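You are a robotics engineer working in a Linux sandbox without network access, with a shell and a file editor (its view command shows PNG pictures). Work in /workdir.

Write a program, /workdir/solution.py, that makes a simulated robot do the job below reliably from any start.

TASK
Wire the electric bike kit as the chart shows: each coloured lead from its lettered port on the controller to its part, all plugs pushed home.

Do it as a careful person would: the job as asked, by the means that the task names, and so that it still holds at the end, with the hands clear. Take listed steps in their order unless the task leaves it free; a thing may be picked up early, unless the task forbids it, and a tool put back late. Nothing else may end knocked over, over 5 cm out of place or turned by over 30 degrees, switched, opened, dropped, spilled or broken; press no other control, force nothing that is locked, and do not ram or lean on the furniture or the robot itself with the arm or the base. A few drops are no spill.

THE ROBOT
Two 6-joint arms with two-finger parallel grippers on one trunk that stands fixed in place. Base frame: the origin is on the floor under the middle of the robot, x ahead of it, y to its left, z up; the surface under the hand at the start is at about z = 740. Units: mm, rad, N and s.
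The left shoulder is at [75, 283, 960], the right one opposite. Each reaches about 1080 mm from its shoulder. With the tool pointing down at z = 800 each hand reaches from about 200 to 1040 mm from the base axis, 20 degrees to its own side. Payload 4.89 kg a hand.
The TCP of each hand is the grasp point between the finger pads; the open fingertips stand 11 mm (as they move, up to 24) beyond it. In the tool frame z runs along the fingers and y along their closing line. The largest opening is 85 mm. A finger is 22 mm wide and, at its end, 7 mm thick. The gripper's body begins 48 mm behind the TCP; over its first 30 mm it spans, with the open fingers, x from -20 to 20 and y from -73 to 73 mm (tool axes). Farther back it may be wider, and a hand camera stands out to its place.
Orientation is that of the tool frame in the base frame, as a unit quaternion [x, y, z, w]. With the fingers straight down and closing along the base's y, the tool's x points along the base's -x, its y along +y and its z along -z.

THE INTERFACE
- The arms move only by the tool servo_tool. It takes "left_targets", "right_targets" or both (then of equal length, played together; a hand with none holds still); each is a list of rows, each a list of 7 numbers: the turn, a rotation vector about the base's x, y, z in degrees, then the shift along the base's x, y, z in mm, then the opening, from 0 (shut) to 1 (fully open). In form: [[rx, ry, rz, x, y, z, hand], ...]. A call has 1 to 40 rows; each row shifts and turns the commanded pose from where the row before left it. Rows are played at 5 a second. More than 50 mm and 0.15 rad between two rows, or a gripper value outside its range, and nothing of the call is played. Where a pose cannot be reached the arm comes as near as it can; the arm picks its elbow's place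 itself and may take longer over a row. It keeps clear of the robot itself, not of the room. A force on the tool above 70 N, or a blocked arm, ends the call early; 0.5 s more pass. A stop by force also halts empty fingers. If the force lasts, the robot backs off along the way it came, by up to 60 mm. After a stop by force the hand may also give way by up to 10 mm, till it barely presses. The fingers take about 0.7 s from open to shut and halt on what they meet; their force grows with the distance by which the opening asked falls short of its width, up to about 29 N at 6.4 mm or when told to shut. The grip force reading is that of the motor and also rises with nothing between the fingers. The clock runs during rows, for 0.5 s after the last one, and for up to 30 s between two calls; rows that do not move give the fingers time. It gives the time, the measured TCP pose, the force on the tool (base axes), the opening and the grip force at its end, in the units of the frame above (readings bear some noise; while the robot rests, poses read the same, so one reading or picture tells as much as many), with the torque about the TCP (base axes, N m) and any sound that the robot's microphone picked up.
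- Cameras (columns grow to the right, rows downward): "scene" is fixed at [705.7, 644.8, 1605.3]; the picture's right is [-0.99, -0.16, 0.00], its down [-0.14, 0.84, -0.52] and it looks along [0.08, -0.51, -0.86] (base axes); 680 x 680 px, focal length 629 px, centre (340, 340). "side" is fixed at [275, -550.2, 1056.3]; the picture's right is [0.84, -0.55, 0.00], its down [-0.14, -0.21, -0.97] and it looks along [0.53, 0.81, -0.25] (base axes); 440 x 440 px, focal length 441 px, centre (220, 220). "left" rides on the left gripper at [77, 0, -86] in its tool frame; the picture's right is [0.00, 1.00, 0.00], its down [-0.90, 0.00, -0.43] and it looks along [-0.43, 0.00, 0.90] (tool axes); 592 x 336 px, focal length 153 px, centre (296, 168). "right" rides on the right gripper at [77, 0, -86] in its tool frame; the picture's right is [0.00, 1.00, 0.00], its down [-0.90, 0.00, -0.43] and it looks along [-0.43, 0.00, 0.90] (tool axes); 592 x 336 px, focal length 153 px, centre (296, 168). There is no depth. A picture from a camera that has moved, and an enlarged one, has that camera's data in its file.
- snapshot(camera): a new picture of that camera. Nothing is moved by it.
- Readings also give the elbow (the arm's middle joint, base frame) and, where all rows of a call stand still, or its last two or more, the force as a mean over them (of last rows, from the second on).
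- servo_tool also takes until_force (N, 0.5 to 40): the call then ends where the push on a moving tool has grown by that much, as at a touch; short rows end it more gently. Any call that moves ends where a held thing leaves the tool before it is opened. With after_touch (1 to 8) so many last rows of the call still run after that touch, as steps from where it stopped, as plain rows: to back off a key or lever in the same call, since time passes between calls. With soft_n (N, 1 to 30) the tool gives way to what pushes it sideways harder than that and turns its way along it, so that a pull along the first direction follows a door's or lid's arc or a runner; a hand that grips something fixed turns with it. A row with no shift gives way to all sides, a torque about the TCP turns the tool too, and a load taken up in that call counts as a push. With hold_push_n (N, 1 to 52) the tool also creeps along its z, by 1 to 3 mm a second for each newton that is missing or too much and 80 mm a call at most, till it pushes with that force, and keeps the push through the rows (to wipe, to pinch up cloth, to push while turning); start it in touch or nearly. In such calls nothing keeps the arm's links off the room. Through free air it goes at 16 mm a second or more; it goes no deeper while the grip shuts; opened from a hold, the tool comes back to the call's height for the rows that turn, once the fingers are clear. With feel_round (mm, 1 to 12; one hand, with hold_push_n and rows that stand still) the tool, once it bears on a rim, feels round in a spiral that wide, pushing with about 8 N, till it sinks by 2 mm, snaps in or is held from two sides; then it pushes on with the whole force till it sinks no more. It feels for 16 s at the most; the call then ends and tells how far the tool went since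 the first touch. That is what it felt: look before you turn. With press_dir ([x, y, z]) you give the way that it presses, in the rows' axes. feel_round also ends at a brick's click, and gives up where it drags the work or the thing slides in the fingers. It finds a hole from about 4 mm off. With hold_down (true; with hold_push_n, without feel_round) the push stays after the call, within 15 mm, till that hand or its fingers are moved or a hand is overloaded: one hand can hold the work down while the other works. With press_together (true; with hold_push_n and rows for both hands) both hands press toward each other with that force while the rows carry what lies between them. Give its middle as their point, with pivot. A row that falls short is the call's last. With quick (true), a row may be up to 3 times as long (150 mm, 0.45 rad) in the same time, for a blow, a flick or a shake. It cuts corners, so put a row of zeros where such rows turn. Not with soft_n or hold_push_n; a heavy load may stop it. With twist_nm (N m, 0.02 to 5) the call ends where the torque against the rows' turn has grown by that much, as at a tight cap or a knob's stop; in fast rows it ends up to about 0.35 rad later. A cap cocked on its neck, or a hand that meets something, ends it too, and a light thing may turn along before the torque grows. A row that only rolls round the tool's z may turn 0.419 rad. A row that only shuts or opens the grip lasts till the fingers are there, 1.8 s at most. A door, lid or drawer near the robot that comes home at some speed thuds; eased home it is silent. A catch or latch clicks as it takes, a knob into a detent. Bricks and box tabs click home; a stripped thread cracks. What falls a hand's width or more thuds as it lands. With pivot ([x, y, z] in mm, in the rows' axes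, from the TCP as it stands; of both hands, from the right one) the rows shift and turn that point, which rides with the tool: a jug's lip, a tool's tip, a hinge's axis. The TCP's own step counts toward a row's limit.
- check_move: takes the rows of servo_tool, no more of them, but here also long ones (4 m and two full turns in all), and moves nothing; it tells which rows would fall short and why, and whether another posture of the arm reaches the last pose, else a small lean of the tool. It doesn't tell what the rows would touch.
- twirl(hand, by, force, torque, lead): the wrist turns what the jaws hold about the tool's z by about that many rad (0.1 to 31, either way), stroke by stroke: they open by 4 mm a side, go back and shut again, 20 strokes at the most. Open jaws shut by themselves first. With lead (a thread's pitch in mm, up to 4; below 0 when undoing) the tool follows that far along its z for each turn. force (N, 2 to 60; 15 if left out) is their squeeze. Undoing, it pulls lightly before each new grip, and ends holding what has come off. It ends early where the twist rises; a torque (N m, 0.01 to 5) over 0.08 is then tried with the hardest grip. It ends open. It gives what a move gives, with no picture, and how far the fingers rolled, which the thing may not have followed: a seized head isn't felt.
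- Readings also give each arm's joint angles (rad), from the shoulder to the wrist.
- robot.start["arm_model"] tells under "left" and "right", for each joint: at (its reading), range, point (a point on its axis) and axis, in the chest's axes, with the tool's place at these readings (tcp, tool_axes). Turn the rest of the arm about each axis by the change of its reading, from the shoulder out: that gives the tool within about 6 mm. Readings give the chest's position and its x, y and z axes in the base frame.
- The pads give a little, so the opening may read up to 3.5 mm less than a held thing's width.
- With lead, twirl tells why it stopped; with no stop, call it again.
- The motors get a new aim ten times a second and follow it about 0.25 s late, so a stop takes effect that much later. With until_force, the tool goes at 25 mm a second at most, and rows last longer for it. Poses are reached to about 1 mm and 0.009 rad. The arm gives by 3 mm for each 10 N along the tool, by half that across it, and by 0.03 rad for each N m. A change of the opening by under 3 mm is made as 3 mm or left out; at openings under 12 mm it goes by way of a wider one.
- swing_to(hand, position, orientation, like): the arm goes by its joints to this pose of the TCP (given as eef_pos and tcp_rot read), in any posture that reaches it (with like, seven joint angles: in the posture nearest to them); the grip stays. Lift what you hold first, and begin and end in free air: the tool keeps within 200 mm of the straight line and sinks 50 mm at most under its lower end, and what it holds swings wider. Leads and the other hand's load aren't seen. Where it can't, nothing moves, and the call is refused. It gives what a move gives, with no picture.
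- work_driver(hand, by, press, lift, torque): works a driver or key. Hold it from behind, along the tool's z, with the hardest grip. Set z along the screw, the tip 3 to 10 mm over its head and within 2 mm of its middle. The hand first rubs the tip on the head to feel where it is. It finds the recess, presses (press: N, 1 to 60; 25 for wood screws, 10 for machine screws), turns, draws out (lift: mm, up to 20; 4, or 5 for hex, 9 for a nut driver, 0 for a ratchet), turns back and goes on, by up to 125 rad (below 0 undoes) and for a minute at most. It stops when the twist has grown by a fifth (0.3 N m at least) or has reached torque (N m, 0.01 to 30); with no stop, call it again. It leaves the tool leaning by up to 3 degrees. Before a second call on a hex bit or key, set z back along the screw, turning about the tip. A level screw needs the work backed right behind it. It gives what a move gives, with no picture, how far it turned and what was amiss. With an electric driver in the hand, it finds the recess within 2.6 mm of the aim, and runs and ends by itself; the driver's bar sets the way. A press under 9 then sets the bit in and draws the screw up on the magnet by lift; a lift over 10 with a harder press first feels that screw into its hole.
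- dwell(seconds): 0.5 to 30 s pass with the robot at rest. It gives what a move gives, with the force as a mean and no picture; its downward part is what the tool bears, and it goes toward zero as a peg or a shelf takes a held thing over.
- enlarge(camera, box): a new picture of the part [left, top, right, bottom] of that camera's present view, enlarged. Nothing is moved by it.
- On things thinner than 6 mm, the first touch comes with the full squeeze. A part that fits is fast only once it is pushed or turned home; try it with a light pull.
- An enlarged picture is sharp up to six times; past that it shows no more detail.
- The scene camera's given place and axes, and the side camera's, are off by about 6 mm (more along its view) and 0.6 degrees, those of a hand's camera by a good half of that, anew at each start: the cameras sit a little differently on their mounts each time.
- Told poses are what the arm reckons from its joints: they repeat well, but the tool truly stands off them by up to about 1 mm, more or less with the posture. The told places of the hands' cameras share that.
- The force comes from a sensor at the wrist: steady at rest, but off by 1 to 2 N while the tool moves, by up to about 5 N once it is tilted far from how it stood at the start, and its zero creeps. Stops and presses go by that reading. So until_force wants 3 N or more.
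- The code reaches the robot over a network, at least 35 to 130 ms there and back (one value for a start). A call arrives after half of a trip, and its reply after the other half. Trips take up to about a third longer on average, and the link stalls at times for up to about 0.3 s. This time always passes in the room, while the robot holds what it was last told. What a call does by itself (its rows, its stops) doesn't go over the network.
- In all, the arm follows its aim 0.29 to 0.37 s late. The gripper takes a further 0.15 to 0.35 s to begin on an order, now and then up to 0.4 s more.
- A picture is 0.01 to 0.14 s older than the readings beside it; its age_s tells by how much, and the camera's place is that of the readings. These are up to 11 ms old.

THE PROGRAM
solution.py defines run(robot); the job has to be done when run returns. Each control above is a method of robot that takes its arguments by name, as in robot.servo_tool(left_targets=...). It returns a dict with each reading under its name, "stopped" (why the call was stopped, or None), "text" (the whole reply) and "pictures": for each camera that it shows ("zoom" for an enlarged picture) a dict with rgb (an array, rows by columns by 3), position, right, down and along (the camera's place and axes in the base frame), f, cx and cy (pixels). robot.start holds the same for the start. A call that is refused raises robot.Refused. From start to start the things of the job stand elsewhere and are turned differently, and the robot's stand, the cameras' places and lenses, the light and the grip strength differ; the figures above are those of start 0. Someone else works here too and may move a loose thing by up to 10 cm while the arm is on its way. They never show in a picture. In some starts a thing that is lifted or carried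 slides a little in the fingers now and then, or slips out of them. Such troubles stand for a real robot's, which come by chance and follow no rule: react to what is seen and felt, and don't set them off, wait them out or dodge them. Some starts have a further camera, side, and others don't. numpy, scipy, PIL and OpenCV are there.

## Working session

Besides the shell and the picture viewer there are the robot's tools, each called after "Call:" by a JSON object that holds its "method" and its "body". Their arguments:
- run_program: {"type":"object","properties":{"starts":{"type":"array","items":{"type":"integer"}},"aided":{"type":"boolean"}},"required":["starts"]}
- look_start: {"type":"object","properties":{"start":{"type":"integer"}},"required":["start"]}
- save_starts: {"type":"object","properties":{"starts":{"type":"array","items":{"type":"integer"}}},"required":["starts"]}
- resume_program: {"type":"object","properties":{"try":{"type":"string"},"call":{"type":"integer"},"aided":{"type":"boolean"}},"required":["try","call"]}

Start 0 reads:
time_s: 0.0
left_eef_pos: [597.9, 342.5, 1034.5]
left_tcp_rot: [-0.001, 1.0, 0.0, 0.0]
left_force: [0.0, 0.0, 0.0]
left_wrist_torque: [0.0, 0.0, 0.0]
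left_opening: 85.2
left_gripper_force: 0.1
left_joint angles: [-0.106, 0.117, 0.0, 1.728, 1.843, 1.571, -0.105]
left_elbow: [110.0, 418.1, 1381.9]
right_eef_pos: [610.4, -140.7, 1044.1]
right_tcp_rot: [0.0, 1.0, 0.001, 0.0]
right_force: [0.0, 0.0, 0.0]
right_wrist_torque: [0.0, 0.0, 0.0]
right_opening: 85.2
right_gripper_force: 0.1
right_joint angles: [0.25, 0.284, 0.0, 1.497, 1.78, 1.569, 0.25]
right_elbow: [174.0, -384.1, 1368.0]
chest position: [-0.1, -0.1, 959.9]
chest axes: [[1.0, 0.0, 0.0], [0.0, 1.0, 0.0], [0.0, 0.0, 1.0]]
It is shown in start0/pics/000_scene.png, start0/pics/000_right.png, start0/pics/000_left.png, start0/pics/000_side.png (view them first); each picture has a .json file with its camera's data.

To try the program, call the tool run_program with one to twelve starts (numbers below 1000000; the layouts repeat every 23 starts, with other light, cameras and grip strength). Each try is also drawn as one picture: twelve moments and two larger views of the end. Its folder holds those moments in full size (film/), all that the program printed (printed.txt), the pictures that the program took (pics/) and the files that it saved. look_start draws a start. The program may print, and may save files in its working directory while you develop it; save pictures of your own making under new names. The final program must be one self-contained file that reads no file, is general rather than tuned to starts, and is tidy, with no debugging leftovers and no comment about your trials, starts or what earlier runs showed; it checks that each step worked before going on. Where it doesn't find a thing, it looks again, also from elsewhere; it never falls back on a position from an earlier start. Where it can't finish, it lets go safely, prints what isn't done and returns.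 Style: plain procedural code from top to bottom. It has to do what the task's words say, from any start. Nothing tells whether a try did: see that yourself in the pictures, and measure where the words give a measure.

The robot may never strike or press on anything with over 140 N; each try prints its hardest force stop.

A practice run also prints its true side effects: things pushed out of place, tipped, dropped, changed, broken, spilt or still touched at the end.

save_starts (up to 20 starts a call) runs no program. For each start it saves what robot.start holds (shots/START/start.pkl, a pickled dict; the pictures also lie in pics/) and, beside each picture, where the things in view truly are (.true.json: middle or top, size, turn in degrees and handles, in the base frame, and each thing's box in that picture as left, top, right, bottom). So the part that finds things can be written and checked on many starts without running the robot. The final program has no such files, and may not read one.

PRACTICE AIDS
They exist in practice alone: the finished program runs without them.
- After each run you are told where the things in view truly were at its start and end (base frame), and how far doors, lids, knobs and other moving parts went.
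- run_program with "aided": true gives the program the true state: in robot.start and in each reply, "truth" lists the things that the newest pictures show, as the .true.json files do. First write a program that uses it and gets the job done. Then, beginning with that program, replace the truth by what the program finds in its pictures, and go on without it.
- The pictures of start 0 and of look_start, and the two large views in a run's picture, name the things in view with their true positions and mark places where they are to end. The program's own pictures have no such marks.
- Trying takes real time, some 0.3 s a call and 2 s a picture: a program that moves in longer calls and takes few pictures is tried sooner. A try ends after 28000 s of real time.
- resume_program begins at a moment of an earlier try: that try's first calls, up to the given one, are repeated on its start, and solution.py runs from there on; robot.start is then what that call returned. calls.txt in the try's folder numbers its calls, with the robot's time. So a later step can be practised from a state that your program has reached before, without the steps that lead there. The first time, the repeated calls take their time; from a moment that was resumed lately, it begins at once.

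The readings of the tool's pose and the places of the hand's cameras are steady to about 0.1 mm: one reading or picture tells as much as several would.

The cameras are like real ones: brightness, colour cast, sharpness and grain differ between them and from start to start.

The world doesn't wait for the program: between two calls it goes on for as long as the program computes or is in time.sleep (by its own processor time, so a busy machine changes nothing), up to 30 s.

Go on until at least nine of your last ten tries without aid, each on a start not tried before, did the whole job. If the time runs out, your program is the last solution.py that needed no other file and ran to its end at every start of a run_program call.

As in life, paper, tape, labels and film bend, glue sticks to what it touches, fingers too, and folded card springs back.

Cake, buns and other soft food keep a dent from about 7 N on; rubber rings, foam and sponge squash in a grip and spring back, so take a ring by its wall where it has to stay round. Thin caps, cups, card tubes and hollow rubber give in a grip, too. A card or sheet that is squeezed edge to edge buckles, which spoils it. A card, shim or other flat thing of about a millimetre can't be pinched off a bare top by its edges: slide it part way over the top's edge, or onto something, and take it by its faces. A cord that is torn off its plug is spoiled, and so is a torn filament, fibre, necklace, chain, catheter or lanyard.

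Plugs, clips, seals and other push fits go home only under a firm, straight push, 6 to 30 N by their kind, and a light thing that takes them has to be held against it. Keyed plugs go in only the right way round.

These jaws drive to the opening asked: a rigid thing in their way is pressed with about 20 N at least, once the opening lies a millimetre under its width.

```bash
cd /workdir; ls -laR . | head -50; for f in start0/pics/*.json; do echo $f; cat $f; echo; done; nproc; free -g; python3 -c "import numpy, scipy, cv2, PIL; print(numpy.__version__, scipy.__version__, cv2.__version__, PIL.__version__)"; python3 --version; pip list 2>/dev/null
```

```text
.:
total 16
drwxr-xr-x  4 agent agent 4096 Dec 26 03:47 .
drwxr-xr-x 22 root  root  4096 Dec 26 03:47 ..
drwxr-xr-x  2 agent agent 4096 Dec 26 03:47 pics
drwxr-xr-x  3 agent agent 4096 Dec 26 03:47 start0

./pics:
total 8
drwxr-xr-x 2 agent agent 4096 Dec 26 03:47 .
drwxr-xr-x 4 agent agent 4096 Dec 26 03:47 ..

./start0:
total 12
drwxr-xr-x 3 agent agent 4096 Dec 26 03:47 .
drwxr-xr-x 4 agent agent 4096 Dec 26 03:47 ..
drwxr-xr-x 2 agent agent 4096 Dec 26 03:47 pics

./start0/pics:
total 1608
drwxr-xr-x 2 agent agent   4096 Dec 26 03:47 .
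drwxr-xr-x 3 agent agent   4096 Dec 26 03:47 ..
-rw-r--r-- 1 agent agent    192 Jan  1  1970 000_left.json
-rw-r--r-- 1 agent agent 315269 Jan  1  1970 000_left.png
-rw-r--r-- 1 agent agent    195 Jan  1  1970 000_right.json
-rw-r--r-- 1 agent agent 287128 Jan  1  1970 000_right.png
-rw-r--r-- 1 agent agent    197 Jan  1  1970 000_scene.json
-rw-r--r-- 1 agent agent 703497 Jan  1  1970 000_scene.png
-rw-r--r-- 1 agent agent    194 Jan  1  1970 000_side.json
-rw-r--r-- 1 agent agent 309163 Jan  1  1970 000_side.png
start0/pics/000_left.json
{"position": [520.9, 341.7, 1120.1], "right": [-0.0021, 1.0, -0.0006], "down": [0.9033, 0.0021, 0.429], "along": [0.429, 0.0004, -0.9033], "f": 153.0, "cx": 296.0, "cy": 168.0, "age_s": 0.095}
start0/pics/000_right.json
{"position": [532.2, -141.2, 1129.8], "right": [-0.0014, 1.0, -0.0004], "down": [0.9035, 0.0014, 0.4287], "along": [0.4287, 0.0003, -0.9035], "f": 153.0, "cx": 296.0, "cy": 168.0, "age_s": 0.097}
start0/pics/000_scene.json
{"position": [705.7, 644.8, 1605.3], "right": [-0.9872, -0.1594, 0.0], "down": [-0.1364, 0.8449, -0.5173], "along": [0.0824, -0.5107, -0.8558], "f": 629.0, "cx": 340.0, "cy": 340.0, "age_s": 0.113}
start0/pics/000_side.json
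{"position": [275.0, -550.2, 1056.3], "right": [0.8356, -0.5493, 0.0], "down": [-0.1368, -0.208, -0.9685], "along": [0.532, 0.8093, -0.249], "f": 441.1, "cx": 220.0, "cy": 220.0, "age_s": 0.106}
2
               total        used        free      shared  buff/cache   available
Mem:               3           0           3           0           0           3
Swap:              0           0           0
2.3.5 1.16.1 4.12.0 12.3.0
Python 3.13.15
```

View /workdir/start0/pics/000_scene.png

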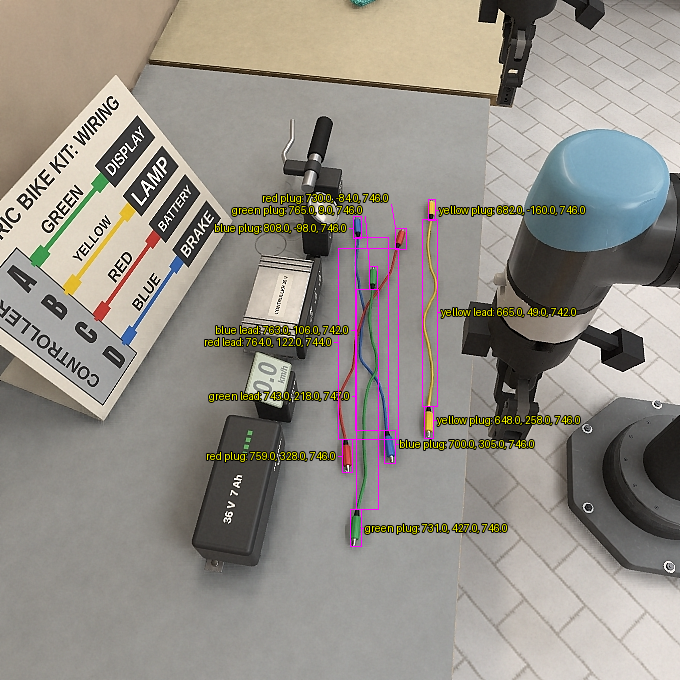

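View /workdir/start0/pics/000_right.png

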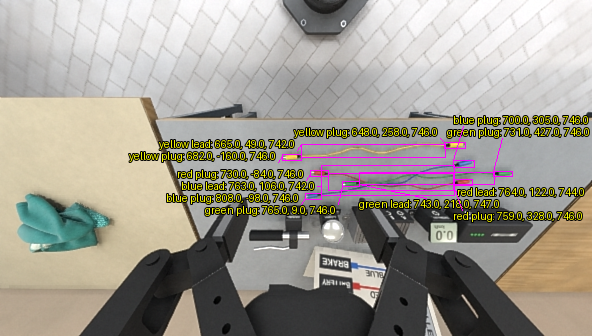

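View /workdir/start0/pics/000_left.png

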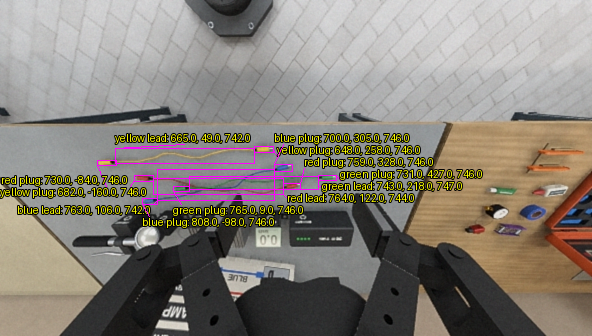

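View /workdir/start0/pics/000_side.png

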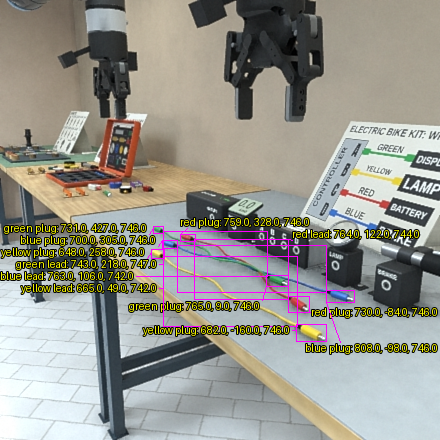

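Call:
{"method": "save_starts", "body": {"starts": [0,1,2,3,4,5,6,7,8,9,10,11,12,13,14,15,16,17,18,19]}}

```text
shots/0: start.pkl, pics/000_scene.true.json, pics/000_right.true.json, pics/000_left.true.json, pics/000_side.true.json
shots/1: start.pkl, pics/000_scene.true.json, pics/000_right.true.json, pics/000_left.true.json, pics/000_side.true.json
shots/2: start.pkl, pics/000_scene.true.json, pics/000_right.true.json, pics/000_left.true.json, pics/000_side.true.json
shots/3: start.pkl, pics/000_scene.true.json, pics/000_right.true.json, pics/000_left.true.json, pics/000_side.true.json
shots/4: start.pkl, pics/000_scene.true.json, pics/000_right.true.json, pics/000_left.true.json, pics/000_side.true.json
shots/5: start.pkl, pics/000_scene.true.json, pics/000_right.true.json, pics/000_left.true.json, pics/000_side.true.json
shots/6: start.pkl, pics/000_scene.true.json, pics/000_right.true.json, pics/000_left.true.json, pics/000_side.true.json
shots/7: start.pkl, pics/000_scene.true.json, pics/000_right.true.json, pics/000_left.true.json, pics/000_side.true.json
shots/8: start.pkl, pics/000_scene.true.json, pics/000_right.true.json, pics/000_left.true.json, pics/000_side.true.json
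shots/9: start.pkl, pics/000_scene.true.json, pics/000_right.true.json, pics/000_left.true.json, pics/000_side.true.json
shots/10: start.pkl, pics/000_scene.true.json, pics/000_right.true.json, pics/000_left.true.json, pics/000_side.true.json
shots/11: start.pkl, pics/000_scene.true.json, pics/000_right.true.json, pics/000_left.true.json, pics/000_side.true.json
shots/12: start.pkl, pics/000_scene.true.json, pics/000_right.true.json, pics/000_left.true.json, pics/000_side.true.json
shots/13: start.pkl, pics/000_scene.true.json, pics/000_right.true.json, pics/000_left.true.json, pics/000_side.true.json
shots/14: start.pkl, pics/000_scene.true.json, pics/000_right.true.json, pics/000_left.true.json, pics/000_side.true.json
shots/15: start.pkl, pics/000_scene.true.json, pics/000_right.true.json, pics/000_left.true.json, pics/000_side.true.json
shots/16: start.pkl, pics/000_scene.true.json, pics/000_right.true.json, pics/000_left.true.json, pics/000_side.true.json
shots/17: start.pkl, pics/000_scene.true.json, pics/000_right.true.json, pics/000_left.true.json, pics/000_side.true.json
shots/18: start.pkl, pics/000_scene.true.json, pics/000_right.true.json, pics/000_left.true.json, pics/000_side.true.json
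shots/19: start.pkl, pics/000_scene.true.json, pics/000_right.true.json, pics/000_left.true.json, pics/000_side.true.json
```

Call:
{"method": "save_starts", "body": {"starts": [20,21,22,23,24,25,26,27,28,29,30,31,32,33,34,35,36,37,38,39]}}

```text
shots/20: start.pkl, pics/000_scene.true.json, pics/000_right.true.json, pics/000_left.true.json, pics/000_side.true.json
shots/21: start.pkl, pics/000_scene.true.json, pics/000_right.true.json, pics/000_left.true.json, pics/000_side.true.json
shots/22: start.pkl, pics/000_scene.true.json, pics/000_right.true.json, pics/000_left.true.json, pics/000_side.true.json
shots/23: start.pkl, pics/000_scene.true.json, pics/000_right.true.json, pics/000_left.true.json, pics/000_side.true.json
shots/24: start.pkl, pics/000_scene.true.json, pics/000_right.true.json, pics/000_left.true.json, pics/000_side.true.json
shots/25: start.pkl, pics/000_scene.true.json, pics/000_right.true.json, pics/000_left.true.json, pics/000_side.true.json
shots/26: start.pkl, pics/000_scene.true.json, pics/000_right.true.json, pics/000_left.true.json, pics/000_side.true.json
shots/27: start.pkl, pics/000_scene.true.json, pics/000_right.true.json, pics/000_left.true.json, pics/000_side.true.json
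shots/28: start.pkl, pics/000_scene.true.json, pics/000_right.true.json, pics/000_left.true.json, pics/000_side.true.json
shots/29: start.pkl, pics/000_scene.true.json, pics/000_right.true.json, pics/000_left.true.json, pics/000_side.true.json
shots/30: start.pkl, pics/000_scene.true.json, pics/000_right.true.json, pics/000_left.true.json, pics/000_side.true.json
shots/31: start.pkl, pics/000_scene.true.json, pics/000_right.true.json, pics/000_left.true.json, pics/000_side.true.json
shots/32: start.pkl, pics/000_scene.true.json, pics/000_right.true.json, pics/000_left.true.json, pics/000_side.true.json
shots/33: start.pkl, pics/000_scene.true.json, pics/000_right.true.json, pics/000_left.true.json, pics/000_side.true.json
shots/34: start.pkl, pics/000_scene.true.json, pics/000_right.true.json, pics/000_left.true.json, pics/000_side.true.json
shots/35: start.pkl, pics/000_scene.true.json, pics/000_right.true.json, pics/000_left.true.json, pics/000_side.true.json
shots/36: start.pkl, pics/000_scene.true.json, pics/000_right.true.json, pics/000_left.true.json, pics/000_side.true.json
shots/37: start.pkl, pics/000_scene.true.json, pics/000_right.true.json, pics/000_left.true.json, pics/000_side.true.json
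shots/38: start.pkl, pics/000_scene.true.json, pics/000_right.true.json, pics/000_left.true.json, pics/000_side.true.json
shots/39: start.pkl, pics/000_scene.true.json, pics/000_right.true.json, pics/000_left.true.json, pics/000_side.true.json
```

```bash
cd /workdir; ls shots/0 shots/0/pics; cat shots/0/pics/000_scene.true.json; echo; python3 -c "
import pickle
s=pickle.load(open('shots/0/start.pkl','rb'))
for k,v in s.items():
    if k=='pictures':
        for c,p in v.items(): print(c,{a:(b if a!='rgb' else b.shape) for a,b in p.items()})
    else: print(k,':',v)
"
```

```text
shots/0:
pics
start.pkl

shots/0/pics:
000_left.json
000_left.png
000_left.true.json
000_right.json
000_right.png
000_right.true.json
000_scene.json
000_scene.png
000_scene.true.json
000_side.json
000_side.png
000_side.true.json
{"time_s": 0.0, "things": [{"name": "green lead", "centre": [743.0, 218.0, 747.0], "corners": [[732.0, 404.0, 746.0], [732.0, 404.0, 746.0], [763.0, 32.0, 746.0], [763.0, 32.0, 746.0]], "top_z": 751.0, "box": [356, 289, 378, 509]}, {"name": "green plug", "centre": [731.0, 427.0, 746.0], "size": [13.0, 13.0, 50.0], "yaw": -177.0, "tilt": 90, "foot_top_z": [738.0, 754.0], "box": [350, 509, 361, 546]}, {"name": "green plug", "centre": [765.0, 9.0, 746.0], "size": [13.0, 13.0, 50.0], "yaw": -174.0, "tilt": 90, "foot_top_z": [738.0, 754.0], "box": [369, 266, 377, 289]}, {"name": "yellow lead", "centre": [665.0, 49.0, 742.0], "corners": [[650.0, 235.0, 746.0], [650.0, 235.0, 746.0], [681.0, -138.0, 746.0], [681.0, -138.0, 746.0]], "top_z": 746.0, "box": [422, 219, 437, 406]}, {"name": "yellow plug", "centre": [648.0, 258.0, 746.0], "size": [13.0, 13.0, 50.0], "yaw": 5.0, "tilt": 90, "foot_top_z": [740.0, 753.0], "box": [424, 406, 433, 438]}, {"name": "yellow plug", "centre":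 [682.0, -160.0, 746.0], "size": [13.0, 13.0, 50.0], "yaw": 5.0, "tilt": 90, "foot_top_z": [740.0, 753.0], "box": [428, 199, 435, 220]}, {"name": "red lead", "centre": [764.0, 122.0, 744.0], "corners": [[764.0, 306.0, 746.0], [733.0, -61.0, 746.0], [733.0, -61.0, 746.0], [764.0, 306.0, 746.0]], "top_z": 746.0, "box": [338, 248, 398, 439]}, {"name": "red plug", "centre": [759.0, 328.0, 746.0], "size": [13.0, 13.0, 50.0], "yaw": 13.0, "tilt": 90, "foot_top_z": [738.0, 754.0], "box": [342, 439, 352, 472]}, {"name": "red plug", "centre": [730.0, -84.0, 746.0], "size": [13.0, 13.0, 50.0], "yaw": -7.0, "tilt": 90, "foot_top_z": [737.0, 755.0], "box": [395, 228, 406, 249]}, {"name": "blue lead", "centre": [763.0, 106.0, 742.0], "corners": [[707.0, 283.0, 746.0], [707.0, 283.0, 746.0], [804.0, -76.0, 746.0], [804.0, -76.0, 746.0]], "top_z": 746.0, "box": [355, 237, 388, 430]}, {"name": "blue plug", "centre": [700.0, 305.0, 746.0], "size": [13.0, 13.0, 50.0], "yaw": 17.0, "tilt": 90, "foot_top_z": [740.0, 753.0], "box": [384, 430, 395, 463]}, {"name": "blue plug", "centre": [808.0, -98.0, 746.0], "size": [13.0, 13.0, 50.0], "yaw": 12.0, "tilt": 90, "foot_top_z": [740.0, 753.0], "box": [353, 216, 361, 238]}]}
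stopped : None
text : time_s: 0.0
left_eef_pos: [597.9, 342.5, 1034.5]
left_tcp_rot: [-0.001, 1.0, 0.0, 0.0]
left_force: [0.0, 0.0, 0.0]
left_wrist_torque: [0.0, 0.0, 0.0]
left_opening: 85.2
left_gripper_force: 0.1
left_joint angles: [-0.106, 0.117, 0.0, 1.728, 1.843, 1.571, -0.105]
left_elbow: [110.0, 418.1, 1381.9]
right_eef_pos: [610.4, -140.7, 1044.1]
right_tcp_rot: [0.0, 1.0, 0.001, 0.0]
right_force: [0.0, 0.0, 0.0]
right_wrist_torque: [0.0, 0.0, 0.0]
right_opening: 85.2
right_gripper_force: 0.1
right_joint angles: [0.25, 0.284, 0.0, 1.497, 1.78, 1.569, 0.25]
right_elbow: [174.0, -384.1, 1368.0]
chest position: [-0.1, -0.1, 959.9]
chest axes: [[1.0, 0.0, 0.0], [0.0, 1.0, 0.0], [0.0, 0.0, 1.0]]
time_s : 0.0
left_eef_pos : [597.9, 342.5, 1034.5]
left_tcp_rot : [-0.001, 1.0, 0.0, 0.0]
left_force : [0.0, 0.0, 0.0]
left_wrist_torque : [0.0, 0.0, 0.0]
left_opening : 85.2
left_gripper_force : 0.1
left_joint angles : [-0.106, 0.117, 0.0, 1.728, 1.843, 1.571, -0.105]
left_elbow : [110.0, 418.1, 1381.9]
right_eef_pos : [610.4, -140.7, 1044.1]
right_tcp_rot : [0.0, 1.0, 0.001, 0.0]
right_force : [0.0, 0.0, 0.0]
right_wrist_torque : [0.0, 0.0, 0.0]
right_opening : 85.2
right_gripper_force : 0.1
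right_joint angles : [0.25, 0.284, 0.0, 1.497, 1.78, 1.569, 0.25]
right_elbow : [174.0, -384.1, 1368.0]
chest position : [-0.1, -0.1, 959.9]
chest axes : [[1.0, 0.0, 0.0], [0.0, 1.0, 0.0], [0.0, 0.0, 1.0]]
scene {'position': array([ 705.7,  644.8, 1605.3]), 'right': array([-0.9872, -0.1594,  0.    ]), 'down': array([-0.1364,  0.8449, -0.5173]), 'along': array([ 0.0824, -0.5107, -0.8558]), 'f': 629.0, 'cx': 340.0, 'cy': 340.0, 'age_s': 0.113, 'rgb': (680, 680, 3)}
right {'position': array([ 532.2, -141.2, 1129.8]), 'right': array([-1.4e-03,  1.0e+00, -4.0e-04]), 'down': array([0.9035, 0.0014, 0.4287]), 'along': array([ 4.287e-01,  3.000e-04, -9.035e-01]), 'f': 153.0, 'cx': 296.0, 'cy': 168.0, 'age_s': 0.097, 'rgb': (336, 592, 3)}
left {'position': array([ 520.9,  341.7, 1120.1]), 'right': array([-2.1e-03,  1.0e+00, -6.0e-04]), 'down': array([0.9033, 0.0021, 0.429 ]), 'along': array([ 4.290e-01,  4.000e-04, -9.033e-01]), 'f': 153.0, 'cx': 296.0, 'cy': 168.0, 'age_s': 0.095, 'rgb': (336, 592, 3)}
side {'position': array([ 275. , -550.2, 1056.3]), 'right': array([ 0.8356, -0.5493,  0.    ]), 'down': array([-0.1368, -0.208 , -0.9685]), 'along': array([ 0.532 ,  0.8093, -0.249 ]), 'f': 441.1, 'cx': 220.0, 'cy': 220.0, 'age_s': 0.106, 'rgb': (440, 440, 3)}
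arm_model : {'left': {'at': [-0.10594, 0.11606, 0.0, 1.72753, 1.84359, 1.57167, -0.10455], 'range': [[-2.96706, 2.96706], [-1.65806, 1.95477], [0.0, 0.0], [0.03491, 2.86234], [-1.15192, 4.76475], [-2.96706, 2.96706], [-3.05433, 3.05433]], 'point': [[60.0, 420.0, 0.0], [74.6, 282.8, 0.0], [74.6, 282.8, 0.0], [109.7, 418.2, 422.1], [485.1, 458.1, 316.5], [498.5, 331.8, 316.5], [598.0, 342.5, 216.5]], 'axis': [[0.0, 0.0, -1.0], [-0.1057, 0.9944, 0.0], [0.0, 0.0, 0.0], [-0.1057, 0.9944, 0.0], [0.1057, -0.9944, 0.0], [0.9944, 0.1057, 0.0], [0.0001, -0.0008, 1.0]], 'slides': [False, False, False, False, False, False, False], 'tcp': [597.9, 342.6, 74.5], 'tool_axes': [[-1.0, -0.0014, 0.0001], [-0.0014, 1.0, 0.0008], [-0.0001, 0.0008, -1.0]]}, 'right': {'at': [0.25011, 0.28397, 0.0, 1.49662, 1.78076, 1.56992, 0.24941], 'range': [[-2.96706, 2.96706], [-1.65806, 1.95477], [0.0, 0.0], [0.03491, 2.86234], [-1.15192, 4.76475], [-2.96706, 2.96706], [-3.05433, 3.05433]], 'point': [[60.0, -420.0, 0.0], [25.8, -286.3, 0.0], [25.8, -286.3, 0.0], [173.7, -383.7, 408.0], [545.1, -288.9, 326.3], [513.7, -165.8, 326.3], [610.6, -141.0, 226.3]], 'axis': [[0.0, 0.0, 1.0], [-0.2475, 0.9689, 0.0], [0.0, 0.0, 0.0], [-0.2475, 0.9689, 0.0], [0.2475, -0.9689, 0.0], [-0.9689, -0.2475, 0.0], [-0.0002, 0.0009, -1.0]], 'slides': [False, False, False, False, False, False, False], 'tcp': [610.5, -140.8, 84.3], 'tool_axes': [[-1.0, -0.0008, 0.0002], [-0.0008, 1.0, 0.0009], [-0.0002, 0.0009, -1.0]]}}
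```

```bash
cd /workdir; mkdir -p dev v; cat > dev/mont.py <<'E'
import sys
from PIL import Image, ImageDraw
def mont(files, out, cols, size=None, labels=None):
    ims=[f if isinstance(f,Image.Image) else Image.open(f).convert('RGB') for f in files]
    if size: ims=[i.resize((size,int(i.height*size/i.width)),Image.LANCZOS) for i in ims]
    w=max(i.width for i in ims); h=max(i.height for i in ims)
    rows=(len(ims)+cols-1)//cols
    M=Image.new('RGB',(w*cols,h*rows))
    for k,i in enumerate(ims):
        M.paste(i,((k%cols)*w,(k//cols)*h))
        if labels: ImageDraw.Draw(M).text(((k%cols)*w+3,(k//cols)*h+3),str(labels[k]),fill=(255,0,255))
    M.save(out)
if __name__=='__main__':
    mont(sys.argv[4:],sys.argv[1],int(sys.argv[2]),int(sys.argv[3]) or None,[f.split('/')[-1] for f in sys.argv[4:]])
E
python3 -c "
import sys; sys.path.insert(0,'dev')
from mont import mont
for j in range(2):
    r=range(j*12,j*12+12)
    mont([f'shots/{i}/pics/000_scene.png' for i in r],f'v/sc{j}.png',4,480,list(r))
"
```

```text
(no output)
```

View /workdir/v/sc0.png

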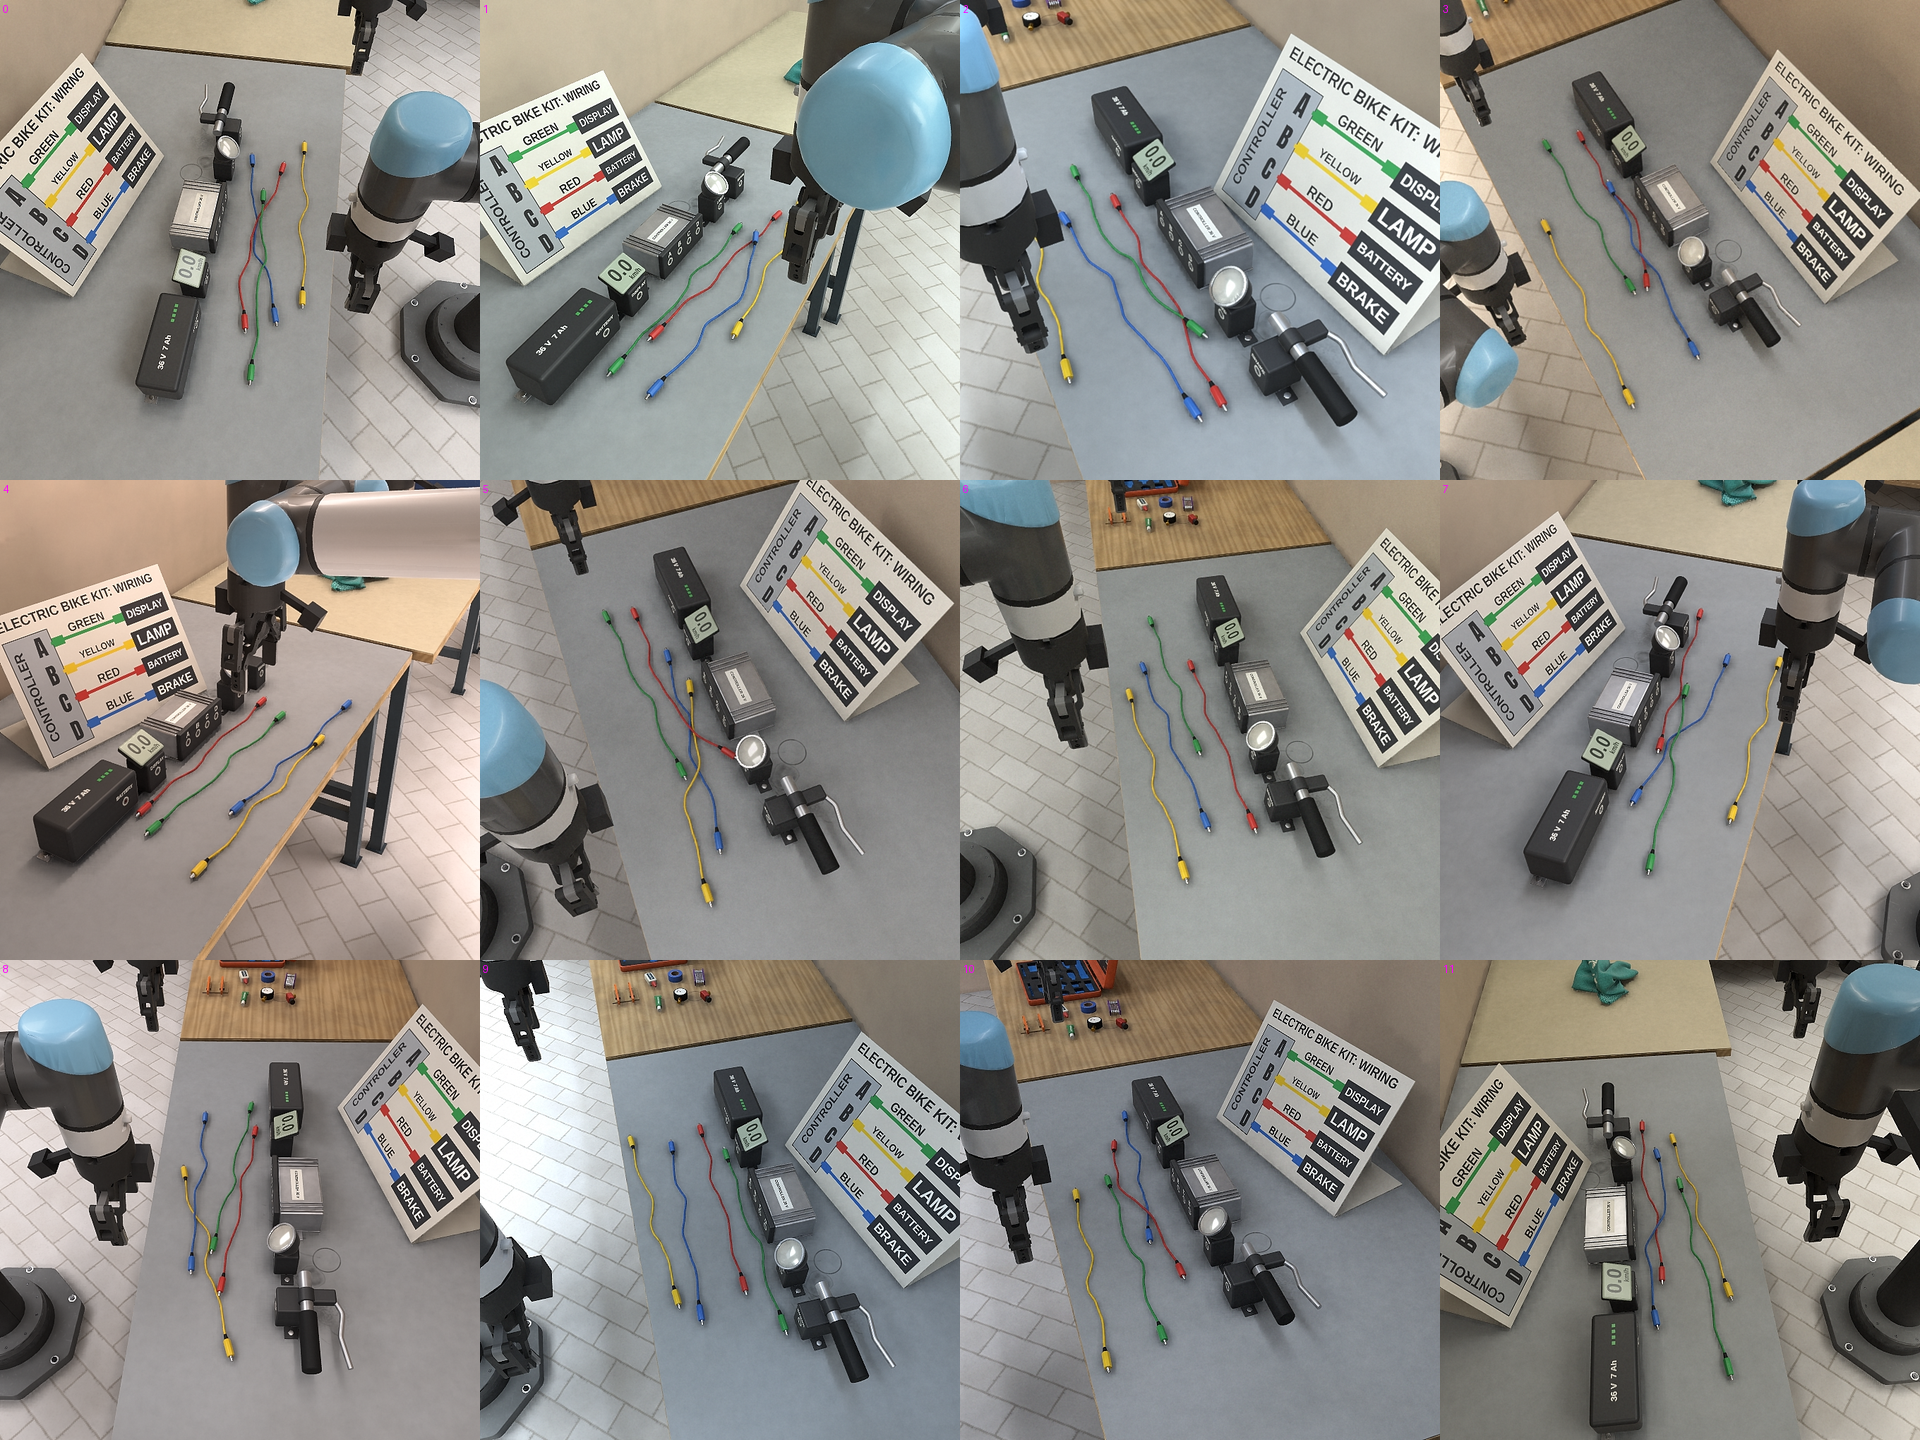

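View /workdir/v/sc1.png

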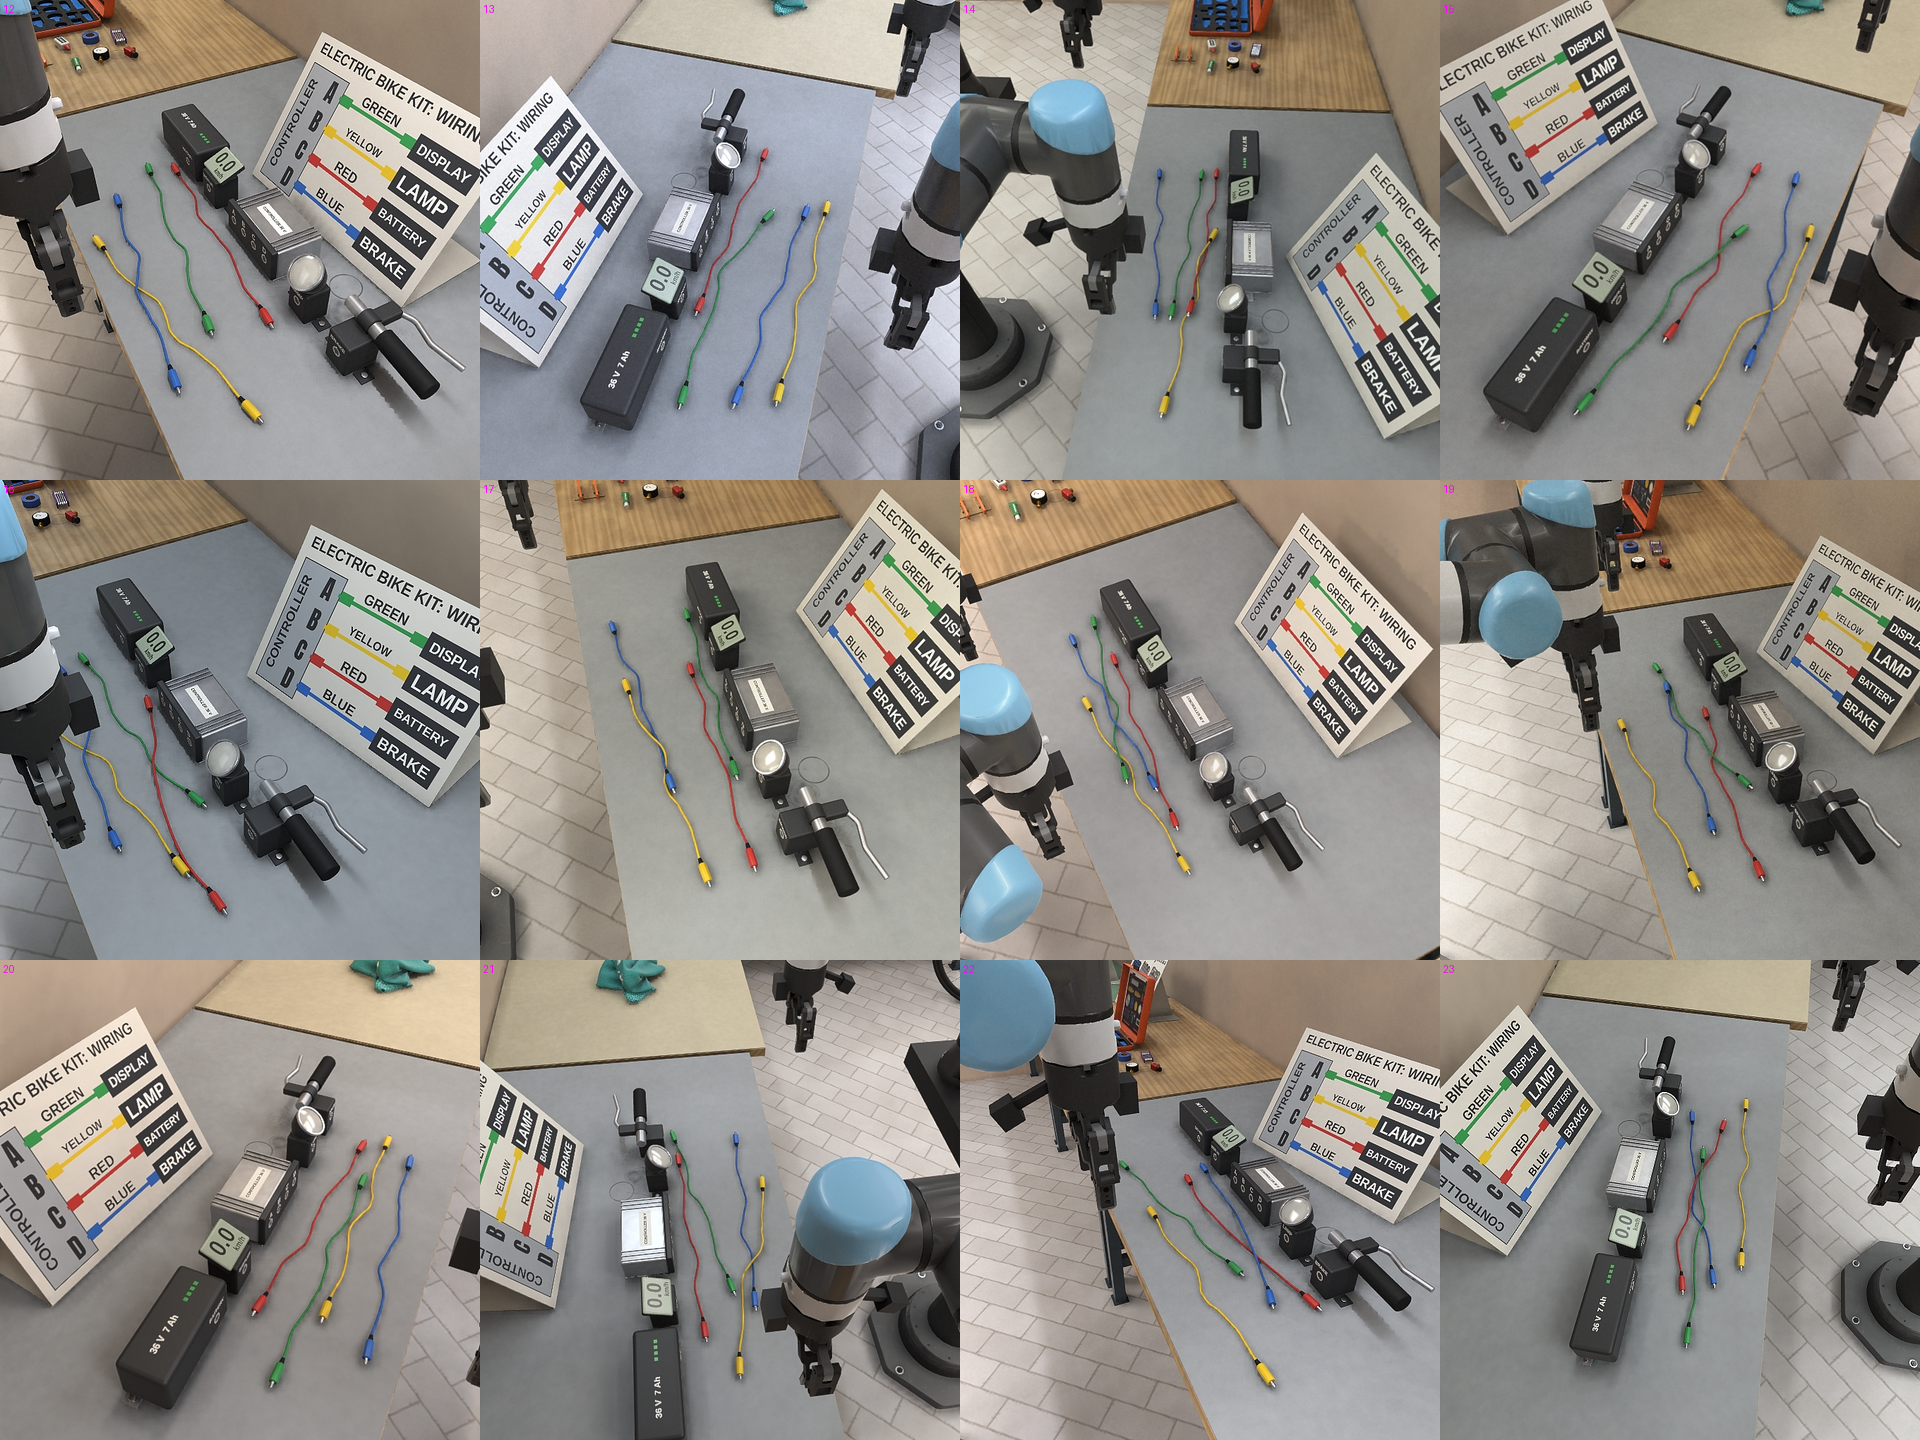

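```bash
cd /workdir; python3 -c "
import sys,os,json,pickle; sys.path.insert(0,'dev')
from mont import mont
r=[i for i in range(40) if os.path.exists(f'shots/{i}/pics/000_side.png')]
print(r)
mont([f'shots/{i}/pics/000_side.png' for i in r[:12]],f'v/sd.png',4,None,r[:12])
for i in range(25):
    s=pickle.load(open(f'shots/{i}/start.pkl','rb'))
    th={}
    for c in s['pictures']:
        for t in json.load(open(f'shots/{i}/pics/000_{c}.true.json'))['things']:
            th[(t['name'],tuple(t['centre']))]=t
    print(i,s['left_eef_pos'],s['right_eef_pos'],s['chest position'],s['pictures']['left']['f'],s['pictures']['right']['f'],s['pictures']['left']['rgb'].shape,s['pictures']['scene']['f'], set(k[0] for k in th if 'plug' not in k[0] and 'lead' not in k[0]))
    print('    ',' '.join(f\"{k[0][0]}({k[1][0]:.0f},{k[1][1]:.0f},{k[1][2]:.0f};{t['yaw']:.0f})\" for k,t in sorted(th.items()) if 'plug' in k[0]))
"
```

```text
[0, 1, 2, 3, 4, 5, 6, 7, 8, 9, 10, 11, 12, 13, 14, 15, 16, 17, 18, 19, 20, 21, 22, 23, 24, 25, 26, 27, 28, 29, 30, 31, 32, 33, 34, 35, 36, 37, 38, 39]
0 [597.9, 342.5, 1034.5] [610.4, -140.7, 1044.1] [-0.1, -0.1, 959.9] 153.0 153.0 (336, 592, 3) 629.0 set()
     b(700,305,746;17) b(808,-98,746;12) g(731,427,746;-177) g(765,9,746;-174) r(730,-84,746;-7) r(759,328,746;13) y(648,258,746;5) y(682,-160,746;5)
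1 [533.4, 170.4, 1070.1] [626.0, -244.9, 1060.1] [-0.2, 0.0, 960.0] 153.0 153.0 (336, 592, 3) 680.5 set()
     b(728,244,746;-6) b(742,-167,750;22) g(793,-179,746;-2) g(808,240,746;-2) r(733,-266,746;-8) r(789,150,746;-8) y(666,76,746;5) y(706,-342,746;5)
2 [644.8, 206.8, 1005.1] [590.5, -210.7, 1025.3] [-0.0, 0.1, 959.9] 153.0 153.0 (336, 592, 3) 885.0 set()
     b(711,167,746;6) b(752,-251,746;6) g(766,276,746;-4) g(813,-137,746;19) r(791,-251,746;-1) r(805,168,746;-3) y(620,-118,746;-6) y(665,299,746;-6)
3 [661.1, 323.9, 1026.9] [551.9, -98.0, 1015.7] [0.0, -0.2, 960.1] 153.0 153.0 (336, 592, 3) 934.1 set()
     b(830,-194,746;176) b(860,223,750;172) g(786,407,746;0) g(787,-12,746;0) r(821,-19,746;-23) r(866,392,746;-5) y(679,-217,746;-2) y(695,202,746;-2)
4 [624.0, 263.1, 1069.6] [604.3, -241.1, 1112.2] [-0.1, 0.1, 959.9] 153.0 153.0 (336, 592, 3) 934.1 set()
     b(641,-214,746;-6) b(687,203,746;-6) g(750,-102,746;-5) g(787,316,746;-5) r(812,-135,746;-2) r(830,284,746;-2) y(641,-59,746;-4) y(669,360,746;-4)
5 [682.4, 226.6, 1024.1] [573.0, -295.0, 1062.5] [0.0, -0.1, 960.0] 153.0 153.0 (336, 592, 3) 720.3 set()
     b(757,-252,746;-12) b(802,164,746;-6) g(707,320,746;5) g(741,-99,746;5) r(770,305,746;1) r(838,-98,746;33) y(707,-327,746;-2) y(819,72,746;-13)
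6 [675.7, 330.8, 1073.1] [567.4, -223.5, 1058.1] [-0.1, 0.1, 960.1] 153.0 153.0 (336, 592, 3) 638.4 set()
     b(674,164,746;8) b(732,-251,746;8) g(715,332,746;5) g(751,-86,746;5) r(785,148,746;4) r(815,-271,746;4) y(632,84,746;6) y(677,-333,746;6)
7 [556.7, 302.5, 1097.1] [593.9, -194.2, 1061.9] [0.0, 0.0, 960.0] 153.0 153.0 (336, 592, 3) 934.1 set()
     b(742,-116,746;2) b(808,295,746;-6) g(738,418,746;9) g(801,4,746;6) r(806,162,746;6) r(845,-256,746;5) y(629,279,746;0) y(630,-141,746;0)
8 [610.8, 241.4, 1040.9] [622.8, -223.9, 1009.6] [0.1, 0.0, 960.0] 153.0 153.0 (336, 592, 3) 656.8 set()
     b(688,264,746;0) b(689,-155,746;3) g(730,-109,746;-10) g(802,304,746;-10) r(749,-199,746;-9) r(813,215,746;-9) y(653,80,746;12) y(767,-320,746;17)
9 [545.3, 130.1, 1088.2] [513.2, -359.6, 1030.2] [-0.0, -0.4, 959.8] 153.0 153.0 (336, 592, 3) 660.6 set()
     b(732,-283,746;-3) b(757,135,746;-3) g(875,-340,746;0) g(876,80,746;0) r(826,-247,746;-1) r(836,172,746;-1) y(666,176,746;4) y(695,-242,746;4)
10 [683.3, 299.4, 1068.1] [534.5, -278.8, 1023.2] [-0.1, 0.1, 960.0] 153.0 153.0 (336, 592, 3) 934.1 set()
     b(762,-59,746;-9) b(818,357,746;-8) g(719,-292,746;-1) g(725,127,746;-1) r(766,247,746;-15) r(792,-166,746;1) y(620,-315,746;-4) y(652,104,746;-4)
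11 [604.4, 206.0, 1087.8] [506.0, -240.4, 1068.4] [0.1, 0.2, 960.0] 153.0 153.0 (336, 592, 3) 635.2 set()
     b(788,-201,746;11) b(816,210,746;8) g(692,312,746;7) g(741,-105,746;7) r(798,119,746;-2) r(820,-299,746;-2) y(670,166,746;10) y(745,-247,746;10)
12 [501.1, 250.7, 1078.7] [530.6, -181.2, 1030.3] [0.0, 0.0, 960.1] 153.0 153.0 (336, 592, 3) 778.8 set()
     b(633,-172,746;-6) b(691,243,746;-7) g(717,-106,746;-9) g(781,309,746;-9) r(803,-136,746;-3) r(829,283,746;-3) y(623,146,746;9) y(706,-264,746;12)
13 [528.6, 185.7, 1018.3] [560.2, -320.5, 1006.8] [0.0, 0.0, 960.1] 153.0 153.0 (336, 592, 3) 747.4 set()
     b(680,-175,746;-4) b(708,243,746;-4) g(752,-143,746;-22) g(793,270,746;3) r(804,-319,746;-2) r(820,100,746;-2) y(641,-200,746;-1) y(645,220,746;-1)
14 [527.5, 189.1, 1084.6] [684.0, -363.7, 1036.6] [-0.1, 0.1, 960.0] 153.0 153.0 (336, 592, 3) 671.0 set()
     b(666,189,746;5) b(706,-229,746;5) g(741,-229,746;-5) g(778,189,746;-5) r(779,-220,750;-9) r(817,197,746;-3) y(746,-428,746;-9) y(818,-17,747;-20)
15 [530.9, 180.9, 1068.6] [671.4, -359.7, 1090.3] [0.1, 0.0, 960.0] 153.0 153.0 (336, 592, 3) 819.1 set()
     b(671,51,746;2) b(738,-362,746;8) g(786,-185,746;-19) g(863,226,746;-8) r(804,62,746;-6) r(820,-353,746;-3) y(669,-238,746;7) y(711,173,746;4)
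16 [580.9, 341.3, 1107.1] [610.4, -251.6, 1079.9] [0.1, 0.0, 960.1] 153.0 153.0 (336, 592, 3) 848.5 set()
     b(674,-97,746;0) b(719,314,746;10) g(769,325,746;7) g(815,-89,746;16) r(763,-260,746;6) r(832,147,746;-12) y(656,222,746;14) y(742,-186,746;9)
17 [563.2, 242.1, 1055.1] [504.9, -242.2, 1106.7] [-0.2, -0.2, 960.2] 153.0 153.0 (336, 592, 3) 739.0 set()
     b(664,319,746;4) b(702,-99,747;6) g(817,-102,746;-2) g(831,317,746;-2) r(796,-268,746;0) r(799,151,746;0) y(665,141,746;5) y(719,-273,746;6)
18 [535.1, 308.1, 1004.6] [540.5, -149.1, 1098.1] [-0.1, 0.1, 959.8] 153.0 153.0 (336, 592, 3) 934.1 set()
     b(752,439,746;-3) b(759,20,746;0) g(718,62,747;-10) g(816,469,746;-14) r(761,-73,746;-7) r(814,343,746;-7) y(714,256,746;2) y(738,-162,746;3)
19 [650.1, 241.1, 1028.7] [526.8, -191.0, 1057.3] [0.0, 0.1, 960.2] 153.0 153.0 (336, 592, 3) 934.1 set()
     b(719,-187,746;-6) b(759,229,746;-9) g(758,310,746;7) g(813,-103,746;16) r(760,-302,746;-4) r(810,113,746;-8) y(634,128,746;3) y(654,-291,746;3)
20 [584.4, 234.7, 1047.2] [590.3, -413.1, 1103.2] [0.1, 0.1, 960.0] 153.0 153.0 (336, 592, 3) 853.1 set()
     b(688,103,746;5) b(727,-315,746;5) g(793,189,746;0) g(794,-230,746;0) r(823,-324,746;-5) r(860,94,746;-5) y(765,64,746;2) y(781,-355,746;2)
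21 [692.0, 299.5, 1052.1] [558.6, -328.8, 1024.7] [0.1, -0.1, 960.0] 153.0 153.0 (336, 592, 3) 686.9 set()
     b(676,-309,746;-3) b(699,109,746;-5) g(740,74,746;12) g(826,-337,746;12) r(802,158,746;3) r(820,-261,746;3) y(635,-169,746;-7) y(746,232,746;-7)
22 [521.9, 203.2, 1085.7] [515.1, -219.7, 1020.0] [0.1, -0.1, 959.9] 153.0 153.0 (336, 592, 3) 695.0 set()
     b(766,-243,746;-18) b(825,172,746;-2) g(657,252,746;12) g(744,-159,746;12) r(773,139,746;-5) r(824,-274,746;10) y(661,52,746;4) y(689,-367,746;4)
23 [503.8, 246.5, 1089.5] [546.2, -126.0, 1065.7] [0.1, -0.0, 959.9] 153.0 153.0 (336, 592, 3) 641.6 set()
     b(700,305,746;17) b(808,-98,746;12) g(731,427,746;-177) g(765,9,746;-174) r(730,-84,746;-7) r(759,328,746;13) y(648,258,746;5) y(682,-160,746;5)
24 [584.1, 210.4, 1054.0] [673.3, -357.9, 1010.2] [-0.0, -0.0, 960.0] 153.0 153.0 (336, 592, 3) 934.1 set()
     b(728,244,746;-6) b(742,-167,750;22) g(793,-179,746;-2) g(808,240,746;-2) r(733,-266,746;-8) r(789,150,746;-8) y(666,76,746;5) y(706,-342,746;5)
```

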